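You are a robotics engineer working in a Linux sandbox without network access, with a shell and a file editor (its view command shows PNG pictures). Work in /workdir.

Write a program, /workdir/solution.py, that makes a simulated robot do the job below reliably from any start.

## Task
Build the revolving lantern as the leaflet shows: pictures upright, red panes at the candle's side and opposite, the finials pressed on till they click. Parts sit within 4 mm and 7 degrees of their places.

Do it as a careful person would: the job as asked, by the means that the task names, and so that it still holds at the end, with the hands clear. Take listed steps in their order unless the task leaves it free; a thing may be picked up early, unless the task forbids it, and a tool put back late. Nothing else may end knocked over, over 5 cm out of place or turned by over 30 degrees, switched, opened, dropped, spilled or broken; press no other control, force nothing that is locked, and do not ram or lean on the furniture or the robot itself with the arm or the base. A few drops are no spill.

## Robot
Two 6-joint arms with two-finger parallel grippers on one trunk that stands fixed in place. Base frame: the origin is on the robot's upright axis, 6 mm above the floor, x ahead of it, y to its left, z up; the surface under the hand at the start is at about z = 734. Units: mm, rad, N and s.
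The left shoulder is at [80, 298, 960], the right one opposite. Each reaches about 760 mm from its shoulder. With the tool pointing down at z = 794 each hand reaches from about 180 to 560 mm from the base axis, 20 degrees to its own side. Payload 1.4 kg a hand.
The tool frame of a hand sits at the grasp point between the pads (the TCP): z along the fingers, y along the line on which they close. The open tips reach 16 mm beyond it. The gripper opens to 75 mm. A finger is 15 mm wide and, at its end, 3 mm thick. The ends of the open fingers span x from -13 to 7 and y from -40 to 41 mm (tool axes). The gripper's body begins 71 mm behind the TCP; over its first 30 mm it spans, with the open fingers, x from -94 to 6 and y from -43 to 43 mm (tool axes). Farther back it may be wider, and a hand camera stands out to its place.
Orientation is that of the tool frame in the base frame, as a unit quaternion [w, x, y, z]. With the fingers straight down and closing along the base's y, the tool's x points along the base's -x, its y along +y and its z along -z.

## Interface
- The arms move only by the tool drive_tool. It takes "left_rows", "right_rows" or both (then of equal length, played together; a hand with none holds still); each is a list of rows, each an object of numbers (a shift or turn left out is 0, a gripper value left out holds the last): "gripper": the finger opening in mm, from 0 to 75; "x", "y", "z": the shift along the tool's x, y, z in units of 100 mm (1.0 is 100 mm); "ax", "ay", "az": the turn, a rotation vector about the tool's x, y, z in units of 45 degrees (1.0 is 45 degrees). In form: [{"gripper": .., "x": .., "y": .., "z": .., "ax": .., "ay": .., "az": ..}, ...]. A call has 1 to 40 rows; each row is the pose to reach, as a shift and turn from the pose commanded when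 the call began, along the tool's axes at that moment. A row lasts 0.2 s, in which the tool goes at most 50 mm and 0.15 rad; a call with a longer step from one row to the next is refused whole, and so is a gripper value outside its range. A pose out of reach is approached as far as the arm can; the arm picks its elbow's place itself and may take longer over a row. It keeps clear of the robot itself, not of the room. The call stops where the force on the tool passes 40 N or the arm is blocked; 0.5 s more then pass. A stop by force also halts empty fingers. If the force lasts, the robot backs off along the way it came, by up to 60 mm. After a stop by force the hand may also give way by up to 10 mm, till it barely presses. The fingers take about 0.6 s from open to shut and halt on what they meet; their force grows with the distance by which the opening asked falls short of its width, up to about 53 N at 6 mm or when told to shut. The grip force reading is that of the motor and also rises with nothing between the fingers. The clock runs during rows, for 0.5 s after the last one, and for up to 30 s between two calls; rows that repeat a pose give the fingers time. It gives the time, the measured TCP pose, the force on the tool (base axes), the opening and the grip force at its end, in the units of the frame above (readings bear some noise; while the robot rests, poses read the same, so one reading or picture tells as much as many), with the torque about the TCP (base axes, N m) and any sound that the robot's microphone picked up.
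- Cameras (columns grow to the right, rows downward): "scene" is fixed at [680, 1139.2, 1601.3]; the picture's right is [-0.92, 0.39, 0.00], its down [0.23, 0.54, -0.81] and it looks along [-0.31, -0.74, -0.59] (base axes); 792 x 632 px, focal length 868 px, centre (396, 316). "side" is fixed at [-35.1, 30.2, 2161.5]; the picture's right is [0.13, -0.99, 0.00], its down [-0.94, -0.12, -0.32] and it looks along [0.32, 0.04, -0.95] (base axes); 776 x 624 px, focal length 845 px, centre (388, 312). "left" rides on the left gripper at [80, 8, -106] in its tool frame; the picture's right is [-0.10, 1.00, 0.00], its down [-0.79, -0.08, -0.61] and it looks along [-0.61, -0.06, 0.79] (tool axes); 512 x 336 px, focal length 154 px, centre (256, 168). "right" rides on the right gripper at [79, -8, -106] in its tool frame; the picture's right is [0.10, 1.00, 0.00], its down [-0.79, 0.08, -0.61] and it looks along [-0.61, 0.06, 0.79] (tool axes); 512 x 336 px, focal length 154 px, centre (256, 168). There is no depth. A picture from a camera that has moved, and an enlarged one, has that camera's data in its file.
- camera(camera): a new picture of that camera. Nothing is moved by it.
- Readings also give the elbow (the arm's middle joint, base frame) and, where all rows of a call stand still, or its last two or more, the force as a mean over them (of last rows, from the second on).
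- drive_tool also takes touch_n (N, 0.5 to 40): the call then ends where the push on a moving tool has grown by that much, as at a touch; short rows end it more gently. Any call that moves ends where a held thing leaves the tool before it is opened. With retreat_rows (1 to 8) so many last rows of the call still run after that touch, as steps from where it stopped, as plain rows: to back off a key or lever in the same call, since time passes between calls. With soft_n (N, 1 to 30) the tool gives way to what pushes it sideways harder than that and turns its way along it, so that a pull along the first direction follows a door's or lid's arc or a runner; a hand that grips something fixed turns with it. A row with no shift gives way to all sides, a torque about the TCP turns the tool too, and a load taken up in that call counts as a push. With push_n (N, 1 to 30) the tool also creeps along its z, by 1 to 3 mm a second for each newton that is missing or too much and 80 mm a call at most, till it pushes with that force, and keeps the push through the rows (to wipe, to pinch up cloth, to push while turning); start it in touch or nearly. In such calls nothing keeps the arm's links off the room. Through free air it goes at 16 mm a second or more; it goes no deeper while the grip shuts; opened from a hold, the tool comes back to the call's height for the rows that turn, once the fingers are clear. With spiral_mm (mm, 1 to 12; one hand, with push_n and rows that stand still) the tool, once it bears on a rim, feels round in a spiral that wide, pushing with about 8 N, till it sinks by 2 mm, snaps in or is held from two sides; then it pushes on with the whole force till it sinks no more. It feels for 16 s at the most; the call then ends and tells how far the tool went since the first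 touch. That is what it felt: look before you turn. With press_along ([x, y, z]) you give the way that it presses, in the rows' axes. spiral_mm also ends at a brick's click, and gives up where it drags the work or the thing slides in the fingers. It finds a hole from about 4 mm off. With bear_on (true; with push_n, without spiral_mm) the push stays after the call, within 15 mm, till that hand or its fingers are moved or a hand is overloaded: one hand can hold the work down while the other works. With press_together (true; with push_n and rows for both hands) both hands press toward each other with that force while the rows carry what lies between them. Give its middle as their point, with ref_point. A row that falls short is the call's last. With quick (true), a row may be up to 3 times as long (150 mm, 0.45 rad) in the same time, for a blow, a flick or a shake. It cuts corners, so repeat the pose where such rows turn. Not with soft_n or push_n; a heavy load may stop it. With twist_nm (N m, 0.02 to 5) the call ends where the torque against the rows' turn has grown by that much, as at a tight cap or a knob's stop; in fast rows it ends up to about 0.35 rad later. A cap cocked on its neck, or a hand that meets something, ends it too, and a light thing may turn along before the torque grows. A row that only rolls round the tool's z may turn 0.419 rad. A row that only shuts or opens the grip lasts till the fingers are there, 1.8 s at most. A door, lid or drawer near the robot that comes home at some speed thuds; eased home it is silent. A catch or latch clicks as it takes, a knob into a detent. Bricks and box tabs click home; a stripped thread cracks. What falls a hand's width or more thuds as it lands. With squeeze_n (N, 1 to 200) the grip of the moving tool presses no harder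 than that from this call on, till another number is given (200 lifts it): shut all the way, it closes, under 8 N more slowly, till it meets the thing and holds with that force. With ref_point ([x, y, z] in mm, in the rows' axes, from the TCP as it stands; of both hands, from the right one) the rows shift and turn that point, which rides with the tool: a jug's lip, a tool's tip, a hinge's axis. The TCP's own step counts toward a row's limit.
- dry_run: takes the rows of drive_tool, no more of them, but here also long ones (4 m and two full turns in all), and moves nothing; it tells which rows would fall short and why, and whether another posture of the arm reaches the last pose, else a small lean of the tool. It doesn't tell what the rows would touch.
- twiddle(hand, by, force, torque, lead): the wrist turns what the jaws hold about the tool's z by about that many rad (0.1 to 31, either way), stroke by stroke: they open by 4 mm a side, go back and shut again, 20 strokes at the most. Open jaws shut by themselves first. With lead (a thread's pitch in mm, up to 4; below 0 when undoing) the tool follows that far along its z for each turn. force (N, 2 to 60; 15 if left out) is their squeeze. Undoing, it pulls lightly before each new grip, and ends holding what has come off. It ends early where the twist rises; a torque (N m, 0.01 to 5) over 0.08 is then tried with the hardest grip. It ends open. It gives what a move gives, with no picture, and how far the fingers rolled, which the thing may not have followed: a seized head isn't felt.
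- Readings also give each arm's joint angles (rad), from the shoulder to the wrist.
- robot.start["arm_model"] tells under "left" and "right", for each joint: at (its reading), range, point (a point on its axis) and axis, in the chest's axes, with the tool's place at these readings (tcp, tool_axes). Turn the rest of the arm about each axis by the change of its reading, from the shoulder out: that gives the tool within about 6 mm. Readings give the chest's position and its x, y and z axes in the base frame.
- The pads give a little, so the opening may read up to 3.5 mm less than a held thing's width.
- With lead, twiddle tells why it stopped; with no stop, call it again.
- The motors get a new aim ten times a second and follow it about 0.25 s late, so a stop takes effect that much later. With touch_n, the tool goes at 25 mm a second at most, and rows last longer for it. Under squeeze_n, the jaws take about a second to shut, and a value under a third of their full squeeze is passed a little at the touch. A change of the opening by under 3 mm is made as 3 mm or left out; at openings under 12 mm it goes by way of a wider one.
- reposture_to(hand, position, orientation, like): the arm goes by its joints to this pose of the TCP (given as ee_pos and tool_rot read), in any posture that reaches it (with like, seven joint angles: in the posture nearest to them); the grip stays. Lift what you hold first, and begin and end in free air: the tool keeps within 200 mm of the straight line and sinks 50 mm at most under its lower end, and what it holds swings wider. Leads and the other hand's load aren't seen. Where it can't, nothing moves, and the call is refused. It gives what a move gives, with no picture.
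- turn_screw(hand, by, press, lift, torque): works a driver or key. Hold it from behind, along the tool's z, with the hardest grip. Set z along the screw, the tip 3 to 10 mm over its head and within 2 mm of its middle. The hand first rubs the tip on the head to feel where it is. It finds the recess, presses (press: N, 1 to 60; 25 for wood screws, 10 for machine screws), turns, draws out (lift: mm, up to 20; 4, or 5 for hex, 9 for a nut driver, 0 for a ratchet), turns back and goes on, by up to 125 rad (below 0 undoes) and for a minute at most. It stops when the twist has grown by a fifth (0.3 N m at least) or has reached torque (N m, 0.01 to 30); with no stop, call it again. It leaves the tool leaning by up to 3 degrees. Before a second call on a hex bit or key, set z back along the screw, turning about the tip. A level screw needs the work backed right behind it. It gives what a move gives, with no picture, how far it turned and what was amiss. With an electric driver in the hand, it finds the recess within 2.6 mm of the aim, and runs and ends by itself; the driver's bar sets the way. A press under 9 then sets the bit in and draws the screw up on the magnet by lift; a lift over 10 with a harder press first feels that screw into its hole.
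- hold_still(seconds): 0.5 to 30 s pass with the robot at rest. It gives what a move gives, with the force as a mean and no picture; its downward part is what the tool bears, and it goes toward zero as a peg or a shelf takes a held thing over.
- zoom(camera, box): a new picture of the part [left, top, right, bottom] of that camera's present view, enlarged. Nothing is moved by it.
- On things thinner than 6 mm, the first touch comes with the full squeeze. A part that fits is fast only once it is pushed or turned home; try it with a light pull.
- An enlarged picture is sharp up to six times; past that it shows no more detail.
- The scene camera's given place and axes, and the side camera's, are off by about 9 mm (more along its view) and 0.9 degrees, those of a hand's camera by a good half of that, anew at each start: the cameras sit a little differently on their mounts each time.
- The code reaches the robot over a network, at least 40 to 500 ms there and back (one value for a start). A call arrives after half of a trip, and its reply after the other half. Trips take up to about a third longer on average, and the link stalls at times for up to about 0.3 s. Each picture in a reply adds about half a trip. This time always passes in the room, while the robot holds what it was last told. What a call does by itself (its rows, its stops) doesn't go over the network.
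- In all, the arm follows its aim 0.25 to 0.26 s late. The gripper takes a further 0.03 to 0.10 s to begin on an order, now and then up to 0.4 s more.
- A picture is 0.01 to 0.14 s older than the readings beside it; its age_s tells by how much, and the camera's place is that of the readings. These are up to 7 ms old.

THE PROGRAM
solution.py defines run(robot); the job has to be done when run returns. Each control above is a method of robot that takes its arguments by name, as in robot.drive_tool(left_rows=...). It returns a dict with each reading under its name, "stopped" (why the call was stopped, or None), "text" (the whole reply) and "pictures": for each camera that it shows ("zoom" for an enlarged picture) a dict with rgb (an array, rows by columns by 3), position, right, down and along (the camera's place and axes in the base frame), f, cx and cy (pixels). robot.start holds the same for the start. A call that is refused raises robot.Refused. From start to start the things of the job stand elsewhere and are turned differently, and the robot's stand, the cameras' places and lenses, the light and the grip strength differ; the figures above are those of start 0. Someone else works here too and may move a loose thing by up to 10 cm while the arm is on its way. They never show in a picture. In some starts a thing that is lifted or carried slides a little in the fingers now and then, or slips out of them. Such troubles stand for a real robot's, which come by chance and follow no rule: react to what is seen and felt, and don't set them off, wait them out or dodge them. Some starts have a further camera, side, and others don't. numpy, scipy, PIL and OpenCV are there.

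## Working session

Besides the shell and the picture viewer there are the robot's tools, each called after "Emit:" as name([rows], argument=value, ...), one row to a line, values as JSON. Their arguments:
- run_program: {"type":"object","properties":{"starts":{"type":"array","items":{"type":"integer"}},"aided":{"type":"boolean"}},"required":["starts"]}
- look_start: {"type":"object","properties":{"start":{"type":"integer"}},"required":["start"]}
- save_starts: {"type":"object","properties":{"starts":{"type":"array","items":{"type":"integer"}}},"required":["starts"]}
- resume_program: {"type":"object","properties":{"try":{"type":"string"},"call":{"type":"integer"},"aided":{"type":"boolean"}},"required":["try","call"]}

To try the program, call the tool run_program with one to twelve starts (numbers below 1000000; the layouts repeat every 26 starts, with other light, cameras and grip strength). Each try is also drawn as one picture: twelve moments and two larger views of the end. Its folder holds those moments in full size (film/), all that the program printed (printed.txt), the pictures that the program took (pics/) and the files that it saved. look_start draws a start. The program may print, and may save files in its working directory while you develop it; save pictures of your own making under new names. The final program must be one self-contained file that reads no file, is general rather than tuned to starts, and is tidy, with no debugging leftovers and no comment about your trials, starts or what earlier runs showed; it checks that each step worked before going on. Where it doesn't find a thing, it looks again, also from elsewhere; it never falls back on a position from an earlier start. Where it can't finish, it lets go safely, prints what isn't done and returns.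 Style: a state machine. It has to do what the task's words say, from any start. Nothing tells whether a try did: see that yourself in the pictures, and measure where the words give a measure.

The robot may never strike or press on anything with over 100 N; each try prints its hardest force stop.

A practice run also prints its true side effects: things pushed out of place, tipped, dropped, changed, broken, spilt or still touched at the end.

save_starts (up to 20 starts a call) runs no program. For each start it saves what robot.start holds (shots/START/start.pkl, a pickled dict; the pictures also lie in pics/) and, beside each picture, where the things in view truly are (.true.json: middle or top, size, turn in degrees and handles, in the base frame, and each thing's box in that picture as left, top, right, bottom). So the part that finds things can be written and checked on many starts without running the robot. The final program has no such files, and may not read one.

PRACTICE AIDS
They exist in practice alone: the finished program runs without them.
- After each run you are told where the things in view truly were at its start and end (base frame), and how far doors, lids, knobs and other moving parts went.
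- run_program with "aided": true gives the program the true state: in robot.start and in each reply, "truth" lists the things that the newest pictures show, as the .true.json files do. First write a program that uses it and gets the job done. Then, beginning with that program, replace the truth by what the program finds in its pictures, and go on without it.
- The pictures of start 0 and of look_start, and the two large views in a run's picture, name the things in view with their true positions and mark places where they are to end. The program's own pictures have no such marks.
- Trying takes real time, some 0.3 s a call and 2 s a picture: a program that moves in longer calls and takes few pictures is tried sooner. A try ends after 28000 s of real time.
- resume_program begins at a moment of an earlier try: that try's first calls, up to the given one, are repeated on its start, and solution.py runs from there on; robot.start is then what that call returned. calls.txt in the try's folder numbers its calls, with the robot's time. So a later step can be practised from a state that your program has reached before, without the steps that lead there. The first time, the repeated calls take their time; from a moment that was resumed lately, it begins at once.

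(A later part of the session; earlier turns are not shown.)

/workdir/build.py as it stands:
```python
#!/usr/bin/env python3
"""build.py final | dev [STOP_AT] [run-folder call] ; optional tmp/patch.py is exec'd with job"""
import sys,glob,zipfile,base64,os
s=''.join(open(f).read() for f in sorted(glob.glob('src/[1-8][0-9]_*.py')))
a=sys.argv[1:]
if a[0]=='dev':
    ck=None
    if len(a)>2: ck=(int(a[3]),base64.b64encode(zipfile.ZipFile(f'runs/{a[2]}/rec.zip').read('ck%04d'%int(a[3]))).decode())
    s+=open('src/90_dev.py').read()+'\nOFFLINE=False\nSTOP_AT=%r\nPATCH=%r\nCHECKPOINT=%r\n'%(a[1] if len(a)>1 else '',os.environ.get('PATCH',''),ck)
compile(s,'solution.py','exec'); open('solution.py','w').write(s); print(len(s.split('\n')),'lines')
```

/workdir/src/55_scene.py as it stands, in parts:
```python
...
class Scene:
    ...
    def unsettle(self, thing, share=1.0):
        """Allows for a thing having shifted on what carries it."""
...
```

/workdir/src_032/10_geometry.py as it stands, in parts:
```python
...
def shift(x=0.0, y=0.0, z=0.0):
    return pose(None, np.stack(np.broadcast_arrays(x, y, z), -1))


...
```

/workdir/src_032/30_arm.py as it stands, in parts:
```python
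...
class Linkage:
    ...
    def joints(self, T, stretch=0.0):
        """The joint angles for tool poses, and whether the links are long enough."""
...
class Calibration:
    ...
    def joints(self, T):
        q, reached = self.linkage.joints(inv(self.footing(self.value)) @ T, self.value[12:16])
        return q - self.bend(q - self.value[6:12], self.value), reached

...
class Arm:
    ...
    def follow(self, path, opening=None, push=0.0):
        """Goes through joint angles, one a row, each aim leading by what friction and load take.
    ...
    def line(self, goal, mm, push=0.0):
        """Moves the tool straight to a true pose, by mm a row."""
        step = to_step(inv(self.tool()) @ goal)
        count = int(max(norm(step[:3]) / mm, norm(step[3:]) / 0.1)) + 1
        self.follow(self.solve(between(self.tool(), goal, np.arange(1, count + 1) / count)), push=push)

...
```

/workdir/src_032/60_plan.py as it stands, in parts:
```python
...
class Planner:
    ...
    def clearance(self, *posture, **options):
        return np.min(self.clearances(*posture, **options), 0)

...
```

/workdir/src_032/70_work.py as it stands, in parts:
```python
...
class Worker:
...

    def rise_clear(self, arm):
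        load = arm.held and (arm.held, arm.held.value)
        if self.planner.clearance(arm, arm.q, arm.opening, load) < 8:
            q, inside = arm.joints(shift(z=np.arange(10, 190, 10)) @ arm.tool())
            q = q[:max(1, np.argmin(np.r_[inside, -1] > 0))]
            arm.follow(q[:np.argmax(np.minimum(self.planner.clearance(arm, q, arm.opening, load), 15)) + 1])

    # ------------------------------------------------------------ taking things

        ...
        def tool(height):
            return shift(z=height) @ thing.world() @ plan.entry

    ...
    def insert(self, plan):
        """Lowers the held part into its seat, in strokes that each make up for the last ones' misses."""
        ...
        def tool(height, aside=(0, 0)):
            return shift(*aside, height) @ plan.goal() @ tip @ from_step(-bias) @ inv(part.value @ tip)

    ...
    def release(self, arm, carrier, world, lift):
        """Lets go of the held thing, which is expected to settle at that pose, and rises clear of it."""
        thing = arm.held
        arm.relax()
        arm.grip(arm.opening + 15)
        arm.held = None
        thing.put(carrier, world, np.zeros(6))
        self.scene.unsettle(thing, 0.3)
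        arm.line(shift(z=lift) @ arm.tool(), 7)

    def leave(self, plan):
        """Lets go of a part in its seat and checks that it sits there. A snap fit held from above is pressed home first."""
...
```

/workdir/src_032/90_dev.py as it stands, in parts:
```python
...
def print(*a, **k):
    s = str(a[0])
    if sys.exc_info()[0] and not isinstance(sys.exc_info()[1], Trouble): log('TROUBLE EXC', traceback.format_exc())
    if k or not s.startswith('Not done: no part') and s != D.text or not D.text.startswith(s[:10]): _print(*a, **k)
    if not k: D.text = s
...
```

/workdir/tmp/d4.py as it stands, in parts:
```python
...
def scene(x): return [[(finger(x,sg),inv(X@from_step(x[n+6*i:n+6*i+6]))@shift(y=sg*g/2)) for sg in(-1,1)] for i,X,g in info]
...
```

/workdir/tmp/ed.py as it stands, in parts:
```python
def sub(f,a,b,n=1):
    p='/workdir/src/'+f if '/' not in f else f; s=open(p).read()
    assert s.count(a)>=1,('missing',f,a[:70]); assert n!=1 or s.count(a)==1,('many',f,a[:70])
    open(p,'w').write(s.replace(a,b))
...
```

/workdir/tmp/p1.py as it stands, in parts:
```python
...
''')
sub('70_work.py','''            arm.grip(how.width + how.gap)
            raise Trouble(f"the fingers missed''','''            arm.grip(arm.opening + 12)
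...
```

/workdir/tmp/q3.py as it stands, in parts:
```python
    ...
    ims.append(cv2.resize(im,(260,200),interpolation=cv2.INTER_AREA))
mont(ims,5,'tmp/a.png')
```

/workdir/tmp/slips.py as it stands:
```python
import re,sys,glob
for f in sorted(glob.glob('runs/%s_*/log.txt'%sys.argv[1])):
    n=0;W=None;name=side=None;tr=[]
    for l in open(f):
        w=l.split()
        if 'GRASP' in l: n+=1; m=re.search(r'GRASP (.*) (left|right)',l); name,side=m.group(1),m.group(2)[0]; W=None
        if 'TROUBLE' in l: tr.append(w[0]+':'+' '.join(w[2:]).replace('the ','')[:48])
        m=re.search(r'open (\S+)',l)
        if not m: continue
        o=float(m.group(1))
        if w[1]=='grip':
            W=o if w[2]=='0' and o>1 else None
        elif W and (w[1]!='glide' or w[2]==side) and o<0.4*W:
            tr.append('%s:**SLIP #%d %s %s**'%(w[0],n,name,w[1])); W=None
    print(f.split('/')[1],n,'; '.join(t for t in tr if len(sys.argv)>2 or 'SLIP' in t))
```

```bash
cd /workdir && python3 - <<'E'
import sys; sys.path.insert(0,'tmp')
from ed import *
sub('70_work.py','''    def rise_clear(self, arm):
        load = arm.held and (arm.held, arm.held.value)
        if self.planner.clearance(arm, arm.q, arm.opening, load) < 8:
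            q, inside = arm.joints(shift(z=np.arange(10, 190, 10)) @ arm.tool())
            q = q[:max(1, np.argmin(np.r_[inside, -1] > 0))]
            arm.follow(q[:np.argmax(np.minimum(self.planner.clearance(arm, q, arm.opening, load), 15)) + 1])
''','''    def rise_clear(self, arm):
        """Goes straight up from anything that a move to the side might brush."""
        load = arm.held and (arm.held, arm.held.value)
        if self.planner.clearance(arm, arm.q, arm.opening, load) < 14:
            q, inside = arm.joints(shift(z=np.arange(8, 190, 8)) @ arm.tool())
            q = q[:max(1, np.argmin(np.r_[inside, -1] > 0))]
            arm.follow(q[:np.argmax(np.minimum(self.planner.clearance(arm, q, arm.opening, load), 18)) + 1])
''')
sub('70_work.py','''        self.scene.unsettle(thing, 0.3)
        arm.line(shift(z=lift) @ arm.tool(), 7)
''','''        self.scene.unsettle(thing, 0.3)
        arm.line(shift(z=lift) @ arm.tool(), 7)
        self.rise_clear(arm)
''')
E
cat src/90_dev.py | head -139
```

```text
# ================================================================ DEV ONLY
import warnings; warnings.filterwarnings('ignore', 'Duplicate')
import sys, io, pickle, time, zipfile, zlib, base64, traceback
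np.set_printoptions(linewidth=200, suppress=True, precision=1)
class D: n = 0; t = 0; job = None; robot = None; pic = None; rec = None; text = ''; recs = []; truth = []
def log(*a):
    with open('log.txt', 'a') as f: print(D.n, *a, file=f)
def f6(s): return '[%.1f %.1f %.1f|%.0f %.0f %.0f]' % (*s[:3], *(1000 * np.asarray(s[3:])))
def store(name, data):
    with zipfile.ZipFile('rec.zip', 'a') as z: z.writestr(name, data)
def flush():
    for r in D.recs: store('%04d.pkl' % r['n'], pickle.dumps(r))
    D.recs = []; D.rec = None
class Proxy:
    def __getattr__(self, k):
        v = getattr(D.robot, k)
        if k in ('start', 'Refused'): return v
        def call(**kw):
            if k not in ('zoom', 'camera') or len(D.recs) > 20: flush()
            r = v(**kw); D.n += 1; D.t = r.get('time_s', D.t)
            if 'truth' in r: D.truth = r['truth']
            if k in ('zoom', 'camera'):
                p = dict(r['pictures']['zoom' if k == 'zoom' else kw['camera']])
                p['rgb'] = cv2.imencode('.jpg', p['rgb'][:, :, ::-1], [1, 90, cv2.IMWRITE_JPEG_SAMPLING_FACTOR, cv2.IMWRITE_JPEG_SAMPLING_FACTOR_444])[1].tobytes()
                D.rec = dict(n=D.n, cam=kw['camera'], pic=p, m=[], truth=r.get('truth')); D.recs.append(D.rec)
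            else:
                odd = [l for l in r['text'].split('\n') if not l.startswith(('left_', 'right_', 'time_s', 'chest', 'stopped', 'left joints', 'right joints'))]
                if odd or r['stopped']: log('TEXT', r['stopped'], odd)
            return r
        return call
def snap(S):
    N = S.belief.nodes
    return dict(v=[(n.value, N.index(n.parent) if getattr(n, 'parent', None) is not None else None, getattr(n, 'lost', None)) for n in N],
                a=[(a.q, a.opening, a.calibration.side_of_play) for a in S.arms])
def hook(cls, name):
    def deco(f):
        old = getattr(cls, name)
        def new(self, *a, **k): return f(old, self, *a, **k)
        new.__name__ = name; setattr(cls, name, new)
    return deco
def shapes(S): return {t.name: t.shape for t in S.things}
class P(pickle.Pickler):
    def persistent_id(self, o):
        if isinstance(o, Proxy): return 'P'
        if isinstance(o, Shape): return 'S' + [k for k, t in ((t.name, t.shape) for t in D.job.scene.things) if t is o][0]
        if isinstance(o, type) and globals().get(o.__name__) is o: return 'G' + o.__name__
class U(pickle.Unpickler):
    def persistent_load(self, k):
        return Proxy() if k == 'P' else globals()[k[1:]] if k[0] == 'G' else globals()[{'top frame': 'frame', 'vane wheel': 'wheel'}.get(k[1:], k[1:]).replace(' ', '_') + '_shape']()
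@hook(Job, 'step')
def _(old, job):
    D.job = job
    if not OFFLINE and job.state.name in ('DECIDE', 'CARRY', 'INSERT', 'RECOVER'):
        try: b = io.BytesIO(); P(b).dump(job); store('ck%04d' % D.n, zlib.compress(b.getvalue()))
        except Exception as e: log('NOCK', e)
    if job.state.name not in ('DECIDE', 'PICK', 'INSERT', 'LET_GO'): log('== %s t=%.0f cpu=%.0f' % (job.state.name, D.t, time.process_time()))
    if job.state.name == STOP_AT: job.state = State.DONE; return
    old(job)
@hook(Trouble, '__init__')
def _(old, e, *a): log('TROUBLE', *a); old(e, *a)
@hook(Camera, 'take')
def _(old, cam, *a):
    view = old(cam, *a); view.rec = D.rec; return view
@hook(Scene, 'match')
def _(old, S, view, node, group=None, bodies=None):
    m = old(S, view, node, group, bodies); name = getattr(node, 'name', 'fingers'); R = view.rec
    m.e = e = dict(name=name, i=S.belief.nodes.index(node), sup=m.support, sur=m.surprise, count=m.count, exp=m.expected, pose=m.pose, cov=m.cov, ok=False, n=len(m.bodies))
    if 'snap' not in R: R['snap'] = snap(S); R['white'] = view.camera.white
    if m.count >= 12: R['m'].append(e)
    return m
@hook(Scene, 'accept')
def _(old, S, m, node, *a):
    m.e['ok'] = True; old(S, m, node, *a)
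def brief(R=None):
    out = {}; M = (R or D.rec)['m']
    for e in M:
        if e['i'] not in out or (e['ok'], e['sup']) > (out[e['i']]['ok'], out[e['i']]['sup']): out[e['i']] = e
    return ' '.join('%s%s:%.0f/%.0f/%.1f%s' % ('' if e['ok'] else '!', e['name'].split()[-1][:4], e['sup'] * 100, e['sur'], norm(e['pose'][:3, 3] - e['exp'][:3, 3]), '*' * (sum(x['i'] == e['i'] for x in M) > 1)) for e in out.values() if e['count'] >= 20)
@hook(Scene, 'look')
def _(old, S, cams, *a, **k):
    r = old(S, cams, *a, **k)
    for R in D.recs[-len(cams):]: log('  look', R['n'], R['cam'][0], brief(R))
    return r
@hook(Scene, 'seek')
def _(old, S, views, t, *a):
    r = old(S, views, t, *a); log('  SEEK', r, [brief(v.rec) for v in views], t.middle()); return r
@hook(Scene, 'identify')
def _(old, S, cam, t, *a, **k):
    r = old(S, cam, t, *a, **k); log('  identify', cam.name, brief(), t.middle()); return r
@hook(Scene, 'look_at_fingers')
def _(old, S, arm):
    old(S, arm); log('  fingers', arm.side, brief(), f6(to_step(inv(arm.told_mount) @ arm.camera.value)))
def lean(T): return 'lean %.0f' % np.degrees(np.arccos(min(1, -T[2, 2])) * -np.sign(T[2, 0]))
@hook(Worker, 'approach')
def _(old, W, plan, *a):
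    log('GRASP', plan.thing.name if plan.how.width else 'HOOK', plan.arm.side, plan.thing.middle(), lean(plan.thing.world() @ plan.grip) + (' skew %.2f' % plan.how.skews[plan.choice] if np.any(plan.how.skews) else ''), 'cost %.1f' % plan.cost)
    D.ref = lambda: (plan.thing.world() @ plan.entry, plan.arm.tool(), plan.arm)
    try: return old(W, plan, *a)
    finally: D.ref = None
@hook(Worker, 'insert')
def _(old, W, plan):
    arm, seat = plan.arm, plan.seat
    part = arm.held; log('INSERT', part.name, seat.name, (plan.goal())[:3, 3], lean(arm.tool()), 'q', np.array2string(arm.q, precision=2))
    D.ref = lambda: (plan.goal() @ shift(z=seat.tip), part.world() @ shift(z=seat.tip), arm)
    return old(W, plan)
def err():
    if not getattr(D, 'ref', None): return ''
    G, T, arm = D.ref(); R = turn('z', -arm.q[0])[:3, :3]
    return f6(np.r_[R @ (T[:3, 3] - G[:3, 3]), R @ to_step(T @ inv(G))[3:]])
@hook(Worker, 'watch')
def _(old, W, *a, **k):
    r = old(W, *a, **k); log('  seen', err()); return r
for _name in 'stroke', 'line', 'press', 'grip', 'rub':
    if hasattr(Arm, _name):
        @hook(Arm, _name)
        def _(old, arm, *a, _name=_name, **k):
            r = old(arm, *a, **k); log(' ', _name, '%.0f' % a[0] if _name in ('press', 'grip') else '', err(), 'F', arm.force, 'open %.1f' % arm.opening); return r
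@hook(Arm, 'glide')
def _(old, arm, corners, *a):
    old(arm, corners, *a); log('  glide', arm.side[0], len(corners), arm.tool()[:3, 3].round(), 'off %.0f' % (1000 * np.abs(arm.q - corners[-1]).max()), 'open %.1f' % arm.opening)
_print = print
def print(*a, **k):
    s = str(a[0])
    if sys.exc_info()[0] and not isinstance(sys.exc_info()[1], Trouble): log('TROUBLE EXC', traceback.format_exc())
    if k or not s.startswith('Not done: no part') and s != D.text or not D.text.startswith(s[:10]): _print(*a, **k)
    if not k: D.text = s
def run(robot):
    D.robot = robot
    if CHECKPOINT:
        job = U(io.BytesIO(zlib.decompress(base64.b64decode(CHECKPOINT[1])))).load(); D.n = CHECKPOINT[0]
    else:
        job = Job(Proxy())
        for c in [*job.scene.fixed, *[a.camera for a in job.scene.arms]]: c.whole.rgb = c.whole.light = None
    try:
        exec(PATCH, dict(globals(), job=job)); job.run()
    except Exception: print(traceback.format_exc()[-200:]); log(traceback.format_exc())
    flush(); print('calls', D.n, 't', D.t)
```

```bash
cd /workdir && ./build.py dev
```

```text
2873 lines
```

Emit:
run_program(starts=[1015,1017,1019,1021,1023,1025,1027,1029,1031,1033,1034,1035])

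```text
start 1015: the program ran to its end; ended at 1254 s after 733 calls; force stops 0; side effects: none; picture: runs/033_start1015/film.png
truly, at the start (base frame, mm): lantern base middle [332.0, 230.0, 753.0], turned -74.0 degrees; lantern post middle [615.0, 119.0, 831.0], turned -80.0 degrees; lantern post middle [625.0, 65.0, 831.0], turned -80.0 degrees; lantern post middle [635.0, 11.0, 831.0], turned -80.0 degrees; lantern post middle [645.0, -43.0, 831.0], turned -80.0 degrees; lantern pane middle [432.0, 440.0, 812.0], turned -65.0 degrees; lantern pane middle [465.0, 455.0, 812.0], turned -65.0 degrees; lantern pane middle [501.0, 471.0, 812.0], turned -65.0 degrees; lantern pane middle [534.0, 487.0, 812.0], turned -65.0 degrees; battery candle middle [514.0, -150.0, 766.0], turned -170.0 degrees; spindle middle [606.0, 173.0, 819.0], turned -80.0 degrees; vane wheel middle [494.0, 21.0, 776.0], turned 73.0 degrees; top frame middle [295.0, 412.0, 748.0], turned 22.0 degrees; finial middle [348.0, 90.0, 752.0], turned -53.0 degrees; finial middle [326.0, 20.0, 752.0], turned -126.0 degrees; finial middle [424.0, -22.0, 752.0], turned 99.0 degrees
truly, at the end (base frame, mm): lantern base middle [394.0, 6.0, 753.0], turned -91.0 degrees; lantern post middle [450.0, -51.0, 829.0], turned -90.0 degrees; lantern post middle [451.0, 61.0, 829.0], turned -91.0 degrees; lantern post middle [339.0, 62.0, 829.0], turned -92.0 degrees; lantern post middle [338.0, -50.0, 829.0], turned 0.0 degrees; lantern pane middle [450.0, 5.0, 824.0], turned -91.0 degrees; lantern pane middle [393.0, -51.0, 824.0], turned -1.0 degrees; lantern pane middle [338.0, 7.0, 824.0], turned -90.0 degrees; lantern pane middle [396.0, 61.0, 824.0], turned -1.0 degrees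; battery candle middle [364.0, 5.0, 771.0], turned -125.0 degrees; spindle middle [395.0, 5.0, 817.0], turned -120.0 degrees; vane wheel middle [395.0, 5.0, 844.0], turned 103.0 degrees; top frame middle [394.0, 5.0, 893.0], turned -91.0 degrees; finial middle [451.0, 61.0, 911.0], turned 95.0 degrees; finial middle [339.0, 62.0, 911.0], turned 44.0 degrees; finial middle [450.0, -51.0, 911.0], turned 171.0 degrees
calls 733 t 1253.5

start 1017: the program ran to its end; ended at 1310 s after 737 calls; force stops 0; side effects: none; picture: runs/033_start1017/film.png
truly, at the start (base frame, mm): lantern base middle [462.0, 169.0, 745.0], turned -80.0 degrees; lantern post middle [519.0, -121.0, 824.0], turned -94.0 degrees; lantern post middle [515.0, -176.0, 824.0], turned -94.0 degrees; lantern post middle [511.0, -231.0, 824.0], turned -94.0 degrees; lantern post middle [507.0, -286.0, 824.0], turned -94.0 degrees; lantern pane middle [580.0, 407.0, 804.0], turned -118.0 degrees; lantern pane middle [611.0, 390.0, 804.0], turned -118.0 degrees; lantern pane middle [646.0, 372.0, 804.0], turned -118.0 degrees; lantern pane middle [678.0, 354.0, 804.0], turned -118.0 degrees; battery candle middle [426.0, -249.0, 758.0], turned 135.0 degrees; spindle middle [523.0, -66.0, 812.0], turned -94.0 degrees; vane wheel middle [430.0, 1.0, 768.0], turned -157.0 degrees; top frame middle [424.0, 422.0, 740.0], turned -30.0 degrees; finial middle [273.0, 3.0, 744.0], turned 167.0 degrees; finial middle [261.0, -108.0, 744.0], turned 166.0 degrees; finial middle [313.0, -115.0, 744.0], turned 42.0 degrees
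truly, at the end (base frame, mm): lantern base middle [354.0, 1.0, 745.0], turned -90.0 degrees; lantern post middle [297.0, -55.0, 822.0], turned -1.0 degrees; lantern post middle [298.0, 57.0, 822.0], turned -90.0 degrees; lantern post middle [410.0, -55.0, 822.0], turned -90.0 degrees; lantern post middle [410.0, 57.0, 822.0], turned 0.0 degrees; lantern pane middle [410.0, 1.0, 816.0], turned 90.0 degrees; lantern pane middle [354.0, -55.0, 816.0], turned 180.0 degrees; lantern pane middle [298.0, 2.0, 816.0], turned 90.0 degrees; lantern pane middle [354.0, 56.0, 816.0], turned 180.0 degrees; battery candle middle [324.0, 1.0, 763.0], turned -180.0 degrees; spindle middle [354.0, 1.0, 810.0], turned -45.0 degrees; vane wheel middle [354.0, 1.0, 836.0], turned 139.0 degrees; top frame middle [353.0, 1.0, 885.0], turned -91.0 degrees; finial middle [410.0, 57.0, 904.0], turned 114.0 degrees; finial middle [298.0, 57.0, 904.0], turned -119.0 degrees; finial middle [410.0, -55.0, 904.0], turned -100.0 degrees
calls 737 t 1309.9

start 1019: the program ran to its end; ended at 1274 s after 748 calls; force stops 0; side effects: none; picture: runs/033_start1019/film.png
truly, at the start (base frame, mm): lantern base middle [386.0, 50.0, 744.0], turned 154.0 degrees; lantern post middle [519.0, -170.0, 823.0], turned -115.0 degrees; lantern post middle [496.0, -220.0, 823.0], turned -115.0 degrees; lantern post middle [473.0, -270.0, 823.0], turned -115.0 degrees; lantern post middle [451.0, -320.0, 823.0], turned -115.0 degrees; lantern pane middle [605.0, 350.0, 803.0], turned -74.0 degrees; lantern pane middle [639.0, 360.0, 803.0], turned -74.0 degrees; lantern pane middle [678.0, 371.0, 803.0], turned -74.0 degrees; lantern pane middle [712.0, 381.0, 803.0],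 turned -74.0 degrees; battery candle middle [363.0, -151.0, 757.0], turned 23.0 degrees; spindle middle [542.0, -120.0, 811.0], turned -115.0 degrees; vane wheel middle [246.0, -318.0, 767.0], turned 171.0 degrees; top frame middle [444.0, 344.0, 739.0], turned 141.0 degrees; finial middle [419.0, -97.0, 744.0], turned 35.0 degrees; finial middle [270.0, -64.0, 744.0], turned -13.0 degrees; finial middle [318.0, -85.0, 744.0], turned -170.0 degrees
truly, at the end (base frame, mm): lantern base middle [380.0, 25.0, 744.0], turned 179.0 degrees; lantern post middle [324.0, -30.0, 821.0], turned -90.0 degrees; lantern post middle [325.0, 81.0, 821.0], turned -91.0 degrees; lantern post middle [436.0, -32.0, 821.0], turned -91.0 degrees; lantern post middle [437.0, 80.0, 821.0], turned -91.0 degrees; lantern pane middle [380.0, -31.0, 815.0], turned 0.0 degrees; lantern pane middle [436.0, 25.0, 815.0], turned -91.0 degrees; lantern pane middle [381.0, 81.0, 815.0], turned -1.0 degrees; lantern pane middle [325.0, 26.0, 815.0], turned -91.0 degrees; battery candle middle [380.0, 54.0, 762.0], turned 37.0 degrees; spindle middle [380.0, 25.0, 809.0], turned -120.0 degrees; vane wheel middle [380.0, 24.0, 835.0], turned -112.0 degrees; top frame middle [381.0, 24.0, 884.0], turned 89.0 degrees; finial middle [436.0, -32.0, 903.0], turned -97.0 degrees; finial middle [325.0, 81.0, 903.0], turned 51.0 degrees; finial middle [437.0, 80.0, 903.0], turned 52.0 degrees
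calls 748 t 1273.4

start 1021: the program ran to its end; ended at 1169 s after 759 calls; force stops 0; side effects: none; picture: runs/033_start1021/film.png
truly, at the start (base frame, mm): lantern base middle [539.0, 237.0, 745.0], turned 38.0 degrees; lantern post middle [620.0, 49.0, 824.0], turned -77.0 degrees; lantern post middle [633.0, -4.0, 824.0], turned -77.0 degrees; lantern post middle [645.0, -58.0, 824.0], turned -77.0 degrees; lantern post middle [658.0, -111.0, 824.0], turned -77.0 degrees; lantern pane middle [418.0, 443.0, 804.0], turned -74.0 degrees; lantern pane middle [453.0, 453.0, 804.0], turned -74.0 degrees; lantern pane middle [491.0, 464.0, 804.0], turned -74.0 degrees; lantern pane middle [525.0, 474.0, 804.0], turned -74.0 degrees; battery candle middle [572.0, -271.0, 758.0], turned -166.0 degrees; spindle middle [607.0, 103.0, 812.0], turned -77.0 degrees; vane wheel middle [341.0, 137.0, 768.0], turned 124.0 degrees; top frame middle [330.0, 296.0, 740.0], turned -166.0 degrees; finial middle [344.0, 33.0, 745.0], turned -47.0 degrees; finial middle [454.0, -95.0, 745.0], turned -127.0 degrees; finial middle [514.0, -203.0, 745.0], turned 119.0 degrees
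truly, at the end (base frame, mm): lantern base middle [408.0, 19.0, 745.0], turned 0.0 degrees; lantern post middle [352.0, 74.0, 822.0], turned -90.0 degrees; lantern post middle [353.0, -38.0, 822.0], turned -1.0 degrees; lantern post middle [465.0, -36.0, 822.0], turned -90.0 degrees; lantern post middle [464.0, 76.0, 822.0], turned -89.0 degrees; lantern pane middle [409.0, -37.0, 816.0], turned -179.0 degrees; lantern pane middle [464.0, 19.0, 816.0], turned 90.0 degrees; lantern pane middle [408.0, 75.0, 816.0], turned -180.0 degrees; lantern pane middle [353.0, 19.0, 816.0], turned -90.0 degrees; battery candle middle [408.0, -11.0, 763.0], turned -122.0 degrees; spindle middle [408.0, 19.0, 810.0], turned -104.0 degrees; vane wheel middle [409.0, 19.0, 836.0], turned 34.0 degrees; top frame middle [409.0, 19.0, 886.0], turned -179.0 degrees; finial middle [464.0, 76.0, 904.0], turned 52.0 degrees; finial middle [465.0, -36.0, 904.0], turned -130.0 degrees; finial middle [352.0, 74.0, 904.0], turned -125.0 degrees
PICK: the finial is not where it was
calls 759 t 1169.0

start 1023: the program ran to its end; ended at 1096 s after 689 calls; force stops 0; side effects: none; picture: runs/033_start1023/film.png
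truly, at the start (base frame, mm): lantern base middle [443.0, 178.0, 748.0], turned -96.0 degrees; lantern post middle [543.0, -37.0, 826.0], turned -80.0 degrees; lantern post middle [553.0, -91.0, 826.0], turned -80.0 degrees; lantern post middle [562.0, -145.0, 826.0], turned -80.0 degrees; lantern post middle [571.0, -199.0, 826.0], turned -80.0 degrees; lantern pane middle [394.0, 485.0, 807.0], turned -72.0 degrees; lantern pane middle [428.0, 497.0, 807.0], turned -72.0 degrees; lantern pane middle [466.0, 509.0, 807.0], turned -72.0 degrees; lantern pane middle [500.0, 520.0, 807.0], turned -72.0 degrees; battery candle middle [455.0, -80.0, 761.0], turned -41.0 degrees; spindle middle [534.0, 18.0, 814.0], turned -80.0 degrees; vane wheel middle [662.0, -99.0, 771.0], turned 159.0 degrees; top frame middle [286.0, 378.0, 743.0], turned 94.0 degrees; finial middle [336.0, -17.0, 751.0], turned -102.0 degrees; finial middle [374.0, -2.0, 747.0], turned -98.0 degrees; finial middle [383.0, -107.0, 747.0], turned -14.0 degrees
truly, at the end (base frame, mm): lantern base middle [363.0, 92.0, 748.0], turned -90.0 degrees; lantern post middle [306.0, 36.0, 824.0], turned 0.0 degrees; lantern post middle [419.0, 36.0, 824.0], turned -88.0 degrees; lantern post middle [306.0, 148.0, 824.0], turned -1.0 degrees; lantern post middle [419.0, 148.0, 824.0], turned 0.0 degrees; lantern pane middle [418.0, 92.0, 819.0], turned 90.0 degrees; lantern pane middle [361.0, 36.0, 819.0], turned 180.0 degrees; lantern pane middle [306.0, 92.0, 819.0], turned 90.0 degrees; lantern pane middle [362.0, 147.0, 819.0], turned 180.0 degrees; battery candle middle [333.0, 93.0, 766.0], turned -11.0 degrees; spindle middle [363.0, 92.0, 812.0], turned -75.0 degrees; vane wheel middle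 [363.0, 92.0, 839.0], turned -124.0 degrees; top frame middle [363.0, 91.0, 888.0], turned 0.0 degrees; finial middle [419.0, 36.0, 906.0], turned -177.0 degrees; finial middle [419.0, 148.0, 906.0], turned 101.0 degrees; finial middle [306.0, 148.0, 906.0], turned 91.0 degrees
FIT_WHEEL: no vane wheel can be brought to the spindle
PICK: the vane wheel is not where it was
calls 689 t 1095.6

start 1025: the program ran to its end; ended at 1629 s after 821 calls; force stops 0; side effects: none; picture: runs/033_start1025/film.png
truly, at the start (base frame, mm): lantern base middle [490.0, 78.0, 752.0], turned -92.0 degrees; lantern post middle [527.0, -121.0, 830.0], turned -90.0 degrees; lantern post middle [527.0, -176.0, 830.0], turned -90.0 degrees; lantern post middle [527.0, -231.0, 830.0], turned -90.0 degrees; lantern post middle [527.0, -286.0, 830.0], turned -90.0 degrees; lantern pane middle [564.0, 336.0, 811.0], turned -108.0 degrees; lantern pane middle [598.0, 324.0, 811.0], turned -108.0 degrees; lantern pane middle [636.0, 312.0, 811.0], turned -108.0 degrees; lantern pane middle [670.0, 301.0, 811.0], turned -108.0 degrees; battery candle middle [321.0, -116.0, 765.0], turned -161.0 degrees; spindle middle [527.0, -66.0, 818.0], turned -90.0 degrees; vane wheel middle [406.0, -70.0, 775.0], turned -177.0 degrees; top frame middle [382.0, 338.0, 747.0], turned -65.0 degrees; finial middle [311.0, 77.0, 751.0], turned -150.0 degrees; finial middle [242.0, 12.0, 751.0], turned -178.0 degrees; finial middle [346.0, -230.0, 751.0], turned -69.0 degrees
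truly, at the end (base frame, mm): lantern base middle [357.0, 6.0, 752.0], turned -90.0 degrees; lantern post middle [302.0, 62.0, 828.0], turned 0.0 degrees; lantern post middle [414.0, 62.0, 828.0], turned -90.0 degrees; lantern post middle [414.0, -50.0, 828.0], turned -90.0 degrees; lantern post middle [302.0, -50.0, 828.0], turned -90.0 degrees; lantern pane middle [414.0, 5.0, 823.0], turned 90.0 degrees; lantern pane middle [358.0, -50.0, 823.0], turned 180.0 degrees; lantern pane middle [302.0, 6.0, 823.0], turned 90.0 degrees; lantern pane middle [358.0, 62.0, 823.0], turned 180.0 degrees; battery candle middle [328.0, 6.0, 770.0], turned -145.0 degrees; spindle middle [357.0, 6.0, 816.0], turned -44.0 degrees; vane wheel middle [357.0, 5.0, 843.0], turned 155.0 degrees; top frame middle [357.0, 6.0, 892.0], turned -90.0 degrees; finial middle [414.0, 62.0, 910.0], turned 102.0 degrees; finial middle [302.0, 62.0, 910.0], turned 86.0 degrees; finial middle [302.0, -50.0, 910.0], turned -166.0 degrees
CALIBRATE: no longer in its place: finial
calls 821 t 1629.2

start 1027: the program ran to its end; ended at 1176 s after 706 calls; force stops 0; side effects: none; picture: runs/033_start1027/film.png
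truly, at the start (base frame, mm): lantern base middle [319.0, 102.0, 741.0], turned -87.0 degrees; lantern post middle [503.0, -70.0, 819.0], turned -97.0 degrees; lantern post middle [496.0, -125.0, 819.0], turned -97.0 degrees; lantern post middle [490.0, -180.0, 819.0], turned -97.0 degrees; lantern post middle [483.0, -234.0, 819.0], turned -97.0 degrees; lantern pane middle [505.0, 373.0, 800.0], turned -101.0 degrees; lantern pane middle [540.0, 366.0, 800.0], turned -101.0 degrees; lantern pane middle [579.0, 358.0, 800.0], turned -101.0 degrees; lantern pane middle [615.0, 351.0, 800.0], turned -101.0 degrees; battery candle middle [394.0, -239.0, 754.0], turned -46.0 degrees; spindle middle [509.0, -16.0, 807.0], turned -97.0 degrees; vane wheel middle [703.0, -218.0, 764.0], turned -75.0 degrees; top frame middle [384.0, 427.0, 736.0], turned 93.0 degrees; finial middle [366.0, -115.0, 740.0], turned 37.0 degrees; finial middle [305.0, -115.0, 740.0], turned -144.0 degrees; finial middle [376.0, -162.0, 740.0], turned -164.0 degrees
truly, at the end (base frame, mm): lantern base middle [332.0, -1.0, 741.0], turned -90.0 degrees; lantern post middle [276.0, -57.0, 817.0], turned -90.0 degrees; lantern post middle [387.0, -58.0, 818.0], turned 180.0 degrees; lantern post middle [388.0, 54.0, 817.0], turned 180.0 degrees; lantern post middle [276.0, 55.0, 818.0], turned -1.0 degrees; lantern pane middle [387.0, -2.0, 812.0], turned 89.0 degrees; lantern pane middle [332.0, -57.0, 812.0], turned 180.0 degrees; lantern pane middle [276.0, -1.0, 812.0], turned 90.0 degrees; lantern pane middle [333.0, 54.0, 812.0], turned 180.0 degrees; battery candle middle [301.0, -1.0, 759.0], turned -1.0 degrees; spindle middle [332.0, -1.0, 805.0], turned -119.0 degrees; vane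 wheel middle [332.0, -1.0, 832.0], turned 9.0 degrees; top frame middle [331.0, -1.0, 881.0], turned 0.0 degrees; finial middle [388.0, 54.0, 899.0], turned -174.0 degrees; finial middle [387.0, -58.0, 900.0], turned 49.0 degrees; finial middle [276.0, -57.0, 899.0], turned -70.0 degrees
PICK: the finial is not where it was
calls 706 t 1175.8

start 1029: the program ran to its end; ended at 1177 s after 738 calls; force stops 0; side effects: none; picture: runs/033_start1029/film.png
truly, at the start (base frame, mm): lantern base middle [473.0, 101.0, 756.0], turned -167.0 degrees; lantern post middle [625.0, -89.0, 835.0], turned -83.0 degrees; lantern post middle [631.0, -144.0, 835.0], turned -83.0 degrees; lantern post middle [638.0, -198.0, 835.0], turned -83.0 degrees; lantern post middle [644.0, -253.0, 835.0], turned -83.0 degrees; lantern pane middle [461.0, 297.0, 815.0], turned -100.0 degrees; lantern pane middle [497.0, 290.0, 815.0], turned -100.0 degrees; lantern pane middle [536.0, 283.0, 815.0], turned -100.0 degrees; lantern pane middle [572.0, 277.0, 815.0], turned -100.0 degrees; battery candle middle [496.0, -251.0, 769.0], turned 119.0 degrees; spindle middle [619.0, -34.0, 823.0], turned -83.0 degrees; vane wheel middle [477.0, -141.0, 779.0], turned 47.0 degrees; top frame middle [309.0, 311.0, 751.0], turned 172.0 degrees; finial middle [311.0, 140.0, 756.0], turned 15.0 degrees; finial middle [376.0, -47.0, 756.0], turned 89.0 degrees; finial middle [321.0, -225.0, 756.0], turned 18.0 degrees
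truly, at the end (base frame, mm): lantern base middle [362.0, 1.0, 756.0], turned 180.0 degrees; lantern post middle [305.0, -55.0, 833.0], turned 0.0 degrees; lantern post middle [417.0, -56.0, 833.0], turned -90.0 degrees; lantern post middle [306.0, 57.0, 833.0], turned -2.0 degrees; lantern post middle [419.0, 56.0, 833.0], turned -2.0 degrees; lantern pane middle [362.0, -56.0, 827.0], turned 179.0 degrees; lantern pane middle [417.0, 0.0, 827.0], turned 89.0 degrees; lantern pane middle [363.0, 57.0, 827.0], turned 179.0 degrees; lantern pane middle [306.0, 2.0, 827.0], turned 89.0 degrees; battery candle middle [362.0, 30.0, 774.0], turned 179.0 degrees; spindle middle [362.0, 1.0, 821.0], turned -43.0 degrees; vane wheel middle [362.0, 1.0, 847.0], turned 26.0 degrees; top frame middle [362.0, 0.0, 896.0], turned 180.0 degrees; finial middle [305.0, -55.0, 915.0], turned -141.0 degrees; finial middle [419.0, 56.0, 915.0], turned 99.0 degrees; finial middle [306.0, 57.0, 915.0], turned 175.0 degrees
CARRY: stopped in row 5 (left hand): the held thing left the tool; the commanded pose is now the measured one
PICK: the base is not where it was
PICK: the fingers don't get to the post
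calls 738 t 1176.6

start 1031: the program ran to its end; ended at 1270 s after 719 calls; force stops 0; side effects: none; picture: runs/033_start1031/film.png
truly, at the start (base frame, mm): lantern base middle [488.0, 76.0, 752.0], turned -34.0 degrees; lantern post middle [570.0, -207.0, 830.0], turned -114.0 degrees; lantern post middle [548.0, -257.0, 830.0], turned -114.0 degrees; lantern post middle [526.0, -307.0, 830.0], turned -114.0 degrees; lantern post middle [504.0, -358.0, 830.0], turned -114.0 degrees; lantern pane middle [681.0, 236.0, 811.0], turned -91.0 degrees; lantern pane middle [717.0, 235.0, 811.0], turned -91.0 degrees; lantern pane middle [757.0, 235.0, 811.0], turned -91.0 degrees; lantern pane middle [793.0, 234.0, 811.0], turned -91.0 degrees; battery candle middle [467.0, -451.0, 765.0], turned 113.0 degrees; spindle middle [592.0, -156.0, 818.0], turned -114.0 degrees; vane wheel middle [430.0, -122.0, 775.0], turned 53.0 degrees; top frame middle [513.0, 337.0, 747.0], turned 14.0 degrees; finial middle [308.0, -89.0, 751.0], turned 58.0 degrees; finial middle [325.0, -216.0, 751.0], turned 46.0 degrees; finial middle [269.0, -227.0, 751.0], turned 25.0 degrees
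truly, at the end (base frame, mm): lantern base middle [399.0, 18.0, 752.0], turned -91.0 degrees; lantern post middle [343.0, -38.0, 828.0], turned -90.0 degrees; lantern post middle [344.0, 75.0, 828.0], turned -90.0 degrees; lantern post middle [455.0, -39.0, 828.0], turned 179.0 degrees; lantern post middle [456.0, 74.0, 828.0], turned -90.0 degrees; lantern pane middle [456.0, 18.0, 823.0], turned -91.0 degrees; lantern pane middle [399.0, -39.0, 823.0], turned 0.0 degrees; lantern pane middle [343.0, 18.0, 823.0], turned -90.0 degrees; lantern pane middle [400.0, 74.0, 823.0], turned -1.0 degrees; battery candle middle [369.0, 19.0, 770.0], turned 173.0 degrees; spindle middle [400.0, 18.0, 816.0], turned -47.0 degrees; vane wheel middle [400.0, 19.0, 843.0], turned 22.0 degrees; top frame middle [399.0, 18.0, 892.0], turned 0.0 degrees; finial middle [455.0, -39.0, 910.0], turned -76.0 degrees; finial middle [344.0, 75.0, 910.0], turned 167.0 degrees; finial middle [343.0, -38.0, 910.0], turned -141.0 degrees
calls 719 t 1269.4

start 1033: the program ran to its end; ended at 1456 s after 734 calls; force stops 0; side effects: none; picture: runs/033_start1033/film.png
truly, at the start (base frame, mm): lantern base middle [501.0, 114.0, 751.0], turned -24.0 degrees; lantern post middle [504.0, -169.0, 830.0], turned -99.0 degrees; lantern post middle [496.0, -223.0, 830.0], turned -99.0 degrees; lantern post middle [487.0, -278.0, 830.0], turned -99.0 degrees; lantern post middle [479.0, -332.0, 830.0], turned -99.0 degrees; lantern pane middle [624.0, 372.0, 810.0], turned -129.0 degrees; lantern pane middle [652.0, 349.0, 810.0], turned -129.0 degrees; lantern pane middle [683.0, 324.0, 810.0], turned -129.0 degrees; lantern pane middle [711.0, 302.0, 810.0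], turned -129.0 degrees; battery candle middle [338.0, -266.0, 764.0], turned -54.0 degrees; spindle middle [512.0, -114.0, 818.0], turned -99.0 degrees; vane wheel middle [334.0, 81.0, 774.0], turned -101.0 degrees; top frame middle [462.0, 386.0, 746.0], turned 119.0 degrees; finial middle [351.0, -54.0, 751.0], turned 177.0 degrees; finial middle [315.0, -120.0, 751.0], turned 152.0 degrees; finial middle [236.0, -118.0, 751.0], turned -97.0 degrees
truly, at the end (base frame, mm): lantern base middle [346.0, 1.0, 751.0], turned -90.0 degrees; lantern post middle [402.0, -55.0, 828.0], turned -90.0 degrees; lantern post middle [290.0, -54.0, 828.0], turned -93.0 degrees; lantern post middle [291.0, 57.0, 828.0], turned -1.0 degrees; lantern post middle [403.0, 57.0, 828.0], turned -90.0 degrees; lantern pane middle [403.0, 0.0, 822.0], turned 90.0 degrees; lantern pane middle [345.0, -56.0, 822.0], turned 180.0 degrees; lantern pane middle [291.0, 1.0, 822.0], turned 89.0 degrees; lantern pane middle [347.0, 56.0, 822.0], turned 179.0 degrees; battery candle middle [316.0, 2.0, 769.0], turned -9.0 degrees; spindle middle [346.0, 1.0, 816.0], turned -40.0 degrees; vane wheel middle [347.0, 1.0, 842.0], turned -138.0 degrees; top frame middle [346.0, 2.0, 891.0], turned 90.0 degrees; finial middle [403.0, 57.0, 910.0], turned 94.0 degrees; finial middle [402.0, -55.0, 910.0], turned -166.0 degrees; finial middle [290.0, -55.0, 910.0], turned 165.0 degrees
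PICK: the left arm fell short of a pose
calls 734 t 1455.3

start 1034: the program ran to its end; ended at 1244 s after 767 calls; force stops 0; side effects: none; picture: runs/033_start1034/film.png
truly, at the start (base frame, mm): lantern base middle [421.0, 71.0, 741.0], turned 85.0 degrees; lantern post middle [494.0, -150.0, 819.0], turned -94.0 degrees; lantern post middle [490.0, -205.0, 819.0], turned -94.0 degrees; lantern post middle [487.0, -260.0, 819.0], turned -94.0 degrees; lantern post middle [483.0, -314.0, 819.0], turned -94.0 degrees; lantern pane middle [585.0, 418.0, 800.0], turned -100.0 degrees; lantern pane middle [620.0, 412.0, 800.0], turned -100.0 degrees; lantern pane middle [659.0, 405.0, 800.0], turned -100.0 degrees; lantern pane middle [695.0, 398.0, 800.0], turned -100.0 degrees; battery candle middle [393.0, -298.0, 754.0], turned 65.0 degrees; spindle middle [497.0, -95.0, 807.0], turned -94.0 degrees; vane wheel middle [283.0, 173.0, 764.0], turned 114.0 degrees; top frame middle [399.0, 339.0, 736.0], turned -10.0 degrees; finial middle [253.0, -4.0, 740.0], turned 83.0 degrees; finial middle [396.0, -53.0, 740.0], turned 131.0 degrees; finial middle [305.0, -105.0, 740.0], turned 81.0 degrees
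truly, at the end (base frame, mm): lantern base middle [332.0, 7.0, 741.0], turned 180.0 degrees; lantern post middle [388.0, -49.0, 817.0], turned 180.0 degrees; lantern post middle [275.0, -49.0, 817.0], turned 0.0 degrees; lantern post middle [388.0, 63.0, 817.0], turned 0.0 degrees; lantern post middle [276.0, 63.0, 817.0], turned 0.0 degrees; lantern pane middle [332.0, -48.0, 812.0], turned 180.0 degrees; lantern pane middle [389.0, 7.0, 812.0], turned 90.0 degrees; lantern pane middle [333.0, 63.0, 812.0], turned 180.0 degrees; lantern pane middle [276.0, 7.0, 812.0], turned 90.0 degrees; battery candle middle [332.0, 37.0, 759.0], turned 125.0 degrees; spindle middle [332.0, 8.0, 805.0], turned -45.0 degrees; vane wheel middle [333.0, 8.0, 832.0], turned 144.0 degrees; top frame middle [332.0, 7.0, 881.0], turned -90.0 degrees; finial middle [389.0, 63.0, 899.0], turned 55.0 degrees; finial middle [276.0, 63.0, 899.0], turned 95.0 degrees; finial middle [388.0, -49.0, 899.0], turned -76.0 degrees
PICK: a pose is out of the left arm's reach
calls 767 t 1244.0

start 1035: the program ran to its end; ended at 1122 s after 792 calls; force stops 0; side effects: none; picture: runs/033_start1035/film.png
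truly, at the start (base frame, mm): lantern base middle [464.0, 26.0, 743.0], turned 7.0 degrees; lantern post middle [538.0, -162.0, 821.0], turned -83.0 degrees; lantern post middle [545.0, -216.0, 821.0], turned -83.0 degrees; lantern post middle [552.0, -271.0, 821.0], turned -83.0 degrees; lantern post middle [559.0, -325.0, 821.0], turned -83.0 degrees; lantern pane middle [492.0, 321.0, 802.0], turned -73.0 degrees; lantern pane middle [526.0, 331.0, 802.0], turned -73.0 degrees; lantern pane middle [564.0, 343.0, 802.0], turned -73.0 degrees; lantern pane middle [598.0, 354.0, 802.0], turned -73.0 degrees; battery candle middle [396.0, -280.0, 756.0], turned -39.0 degrees; spindle middle [531.0, -107.0, 809.0], turned -83.0 degrees; vane wheel middle [400.0, -399.0, 766.0], turned 126.0 degrees; top frame middle [322.0, 224.0, 738.0], turned 4.0 degrees; finial middle [330.0, -18.0, 742.0], turned -103.0 degrees; finial middle [307.0, -169.0, 742.0], turned 54.0 degrees; finial middle [248.0, -231.0, 742.0], turned -161.0 degrees
truly, at the end (base frame, mm): lantern base middle [342.0, 4.0, 743.0], turned -90.0 degrees; lantern post middle [398.0, 60.0, 819.0], turned -88.0 degrees; lantern post middle [399.0, -52.0, 819.0], turned -90.0 degrees; lantern post middle [286.0, 59.0, 819.0], turned 0.0 degrees; lantern post middle [286.0, -52.0, 819.0], turned -1.0 degrees; lantern pane middle [399.0, 4.0, 814.0], turned -90.0 degrees; lantern pane middle [342.0, -52.0, 814.0], turned 0.0 degrees; lantern pane middle [287.0, 4.0, 814.0], turned -90.0 degrees; lantern pane middle [342.0, 59.0, 814.0], turned 0.0 degrees; battery candle middle [311.0, 4.0, 761.0], turned 11.0 degrees; spindle middle [342.0, 4.0, 807.0], turned -45.0 degrees; vane wheel middle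 [342.0, 5.0, 834.0], turned -128.0 degrees; top frame middle [342.0, 3.0, 883.0], turned 0.0 degrees; finial middle [398.0, 60.0, 901.0], turned 56.0 degrees; finial middle [399.0, -52.0, 901.0], turned -77.0 degrees; finial middle [286.0, 59.0, 901.0], turned -104.0 degrees
PICK: the base is not where it was
calls 792 t 1122.0
```

```bash
cd /workdir && cp -r src src_033; ls runs/033_start1015 runs/033_start1015/film; ls tmp/*.py tmp/*.sh | tr '\n' ' '; python3 tmp/slips.py 033 all | cut -c1-220
```

```text
runs/033_start1015:
calls.txt
film
film.png
log.txt
pics
printed.txt
rec.zip
solution.py

runs/033_start1015/film:
00_0s.png
01_34s.png
02_89s.png
03_132s.png
04_191s.png
05_298s.png
06_415s.png
07_636s.png
08_749s.png
09_878s.png
10_1088s.png
11_1254s.png
tmp/c1.py tmp/c2.py tmp/c3.py tmp/c4.py tmp/c5.py tmp/c6.py tmp/ck.py tmp/d1.py tmp/d2.py tmp/d3.py tmp/d4.py tmp/d5.py tmp/dim.py tmp/e1.py tmp/e2.py tmp/e3.py tmp/e4.py tmp/e5.py tmp/e6.py tmp/e7.py tmp/ed.py tmp/extra.py tmp/f1.py tmp/f2.py tmp/f3.py tmp/g.sh tmp/ins.sh tmp/k1.py tmp/k2.py tmp/k3.py tmp/l1.py tmp/l2.py tmp/lib.py tmp/mont.py tmp/moved.py tmp/near.py tmp/o1.py tmp/o2.py tmp/ov.py tmp/p1.py tmp/p2.py tmp/p3.py tmp/p4.py tmp/p5.py tmp/par.sh tmp/patch1.py tmp/patch_drop.py tmp/q1.py tmp/q2.py tmp/q3.py tmp/q4.py tmp/rec.py tmp/show.py tmp/sim.py tmp/slip2.py tmp/slips.py tmp/t1.py tmp/t2.py tmp/t3.py tmp/t4.py tmp/t5.py tmp/tr.sh tmp/v1.py tmp/v2.py tmp/v3.py tmp/w1.py tmp/w2.py tmp/w3.py tmp/w4.py tmp/w5.py tmp/x1.py tmp/x2.py tmp/x3.py tmp/x4.py tmp/y1.py tmp/y2.py 033_start1015 27 
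033_start1017 27 
033_start1019 28 
033_start1021 29 567:finial is not where it was
033_start1023 24 150:no vane wheel can be brought to spindle; 159:no vane wheel can be brought to spindle; 174:vane wheel is not where it was
033_start1025 26 40:no longer in its place: finial; 57:no longer in its place: finial; 91:no longer in its place: finial; 110:no longer in its place: finial
033_start1027 26 615:finial is not where it was
033_start1029 28 83:stopped in row 5 (left hand): held thing left to; 101:base is not where it was; 283:fingers don't get to post
033_start1031 26 
033_start1033 27 623:left arm fell short of a pose; 637:left arm has no free way; 699:left arm has no free way
033_start1034 27 395:a pose is out of left arm's reach; 585:left arm has no free way
033_start1035 26 83:base is not where it was
```

```bash
cd /workdir && python3 -c "
from PIL import Image
im=Image.open('runs/033_start1015/film.png'); print(im.size); print(Image.open('runs/033_start1015/film/11_1254s.png').size)"; ls runs/033_start1015/pics | tail -5
```

```text
(1280, 1000)
(640, 400)
788_zoom.png
789_zoom.json
789_zoom.png
791_zoom.json
791_zoom.png
```

View /workdir/runs/033_start1029/film.png

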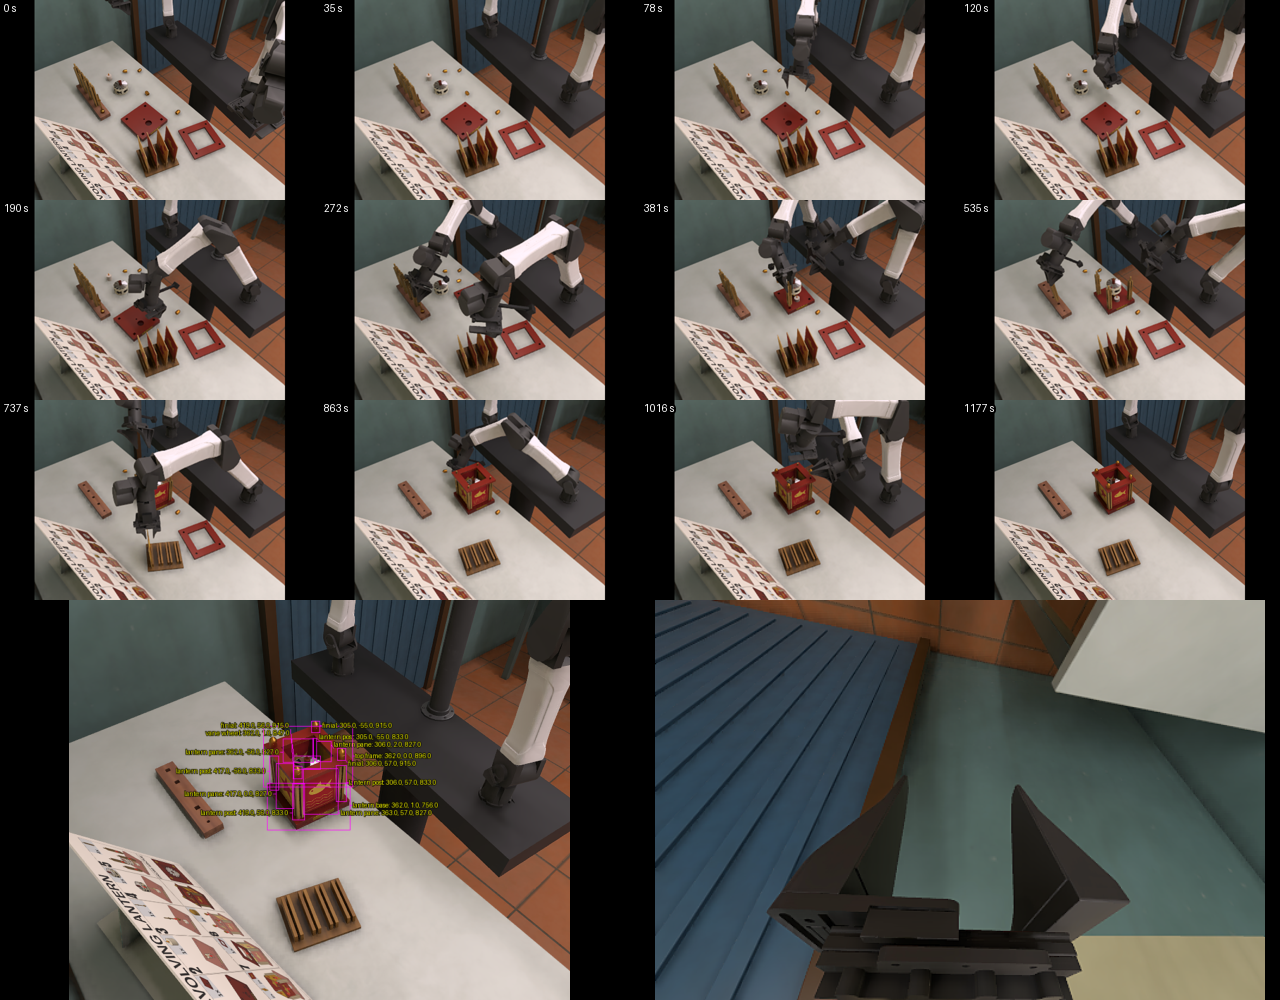

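```bash
cd /workdir && cat > tmp/endv.py <<'E'
import sys,glob,cv2,numpy as np
tiles=[]
for d in sorted(glob.glob('runs/%s_start*'%sys.argv[1])):
    im=cv2.imread(sorted(glob.glob(d+'/film/*.png'))[-1]).astype(int)
    red=((im[...,2]>1.9*im[...,1])&(im[...,2]>1.7*im[...,0])&(im[...,0]>0.72*im[...,1])&(im[...,2]>60)).astype(np.float32)
    red[:,:150]=0; red[:,380:]=0; red[270:]=0; red[:60]=0
    b=cv2.blur(red,(70,70)); y,x=np.unravel_index(cv2.GaussianBlur(b,(0,0),12).argmax(),b.shape)
    t=cv2.resize(im[y-62:y+62,x-55:x+55].astype(np.uint8),(220,248),interpolation=cv2.INTER_CUBIC)
    t=(255*(t/255.)**0.7).astype(np.uint8)
    cv2.putText(t,d.split('start')[1],(2,14),0,0.5,(255,0,0),1); tiles.append(t)
while len(tiles)%6: tiles.append(0*tiles[0])
cv2.imwrite('tmp/a.png',np.vstack([np.hstack(tiles[i:i+6]) for i in range(0,len(tiles),6)]))
E
python3 tmp/endv.py 033
```

```text
(no output)
```

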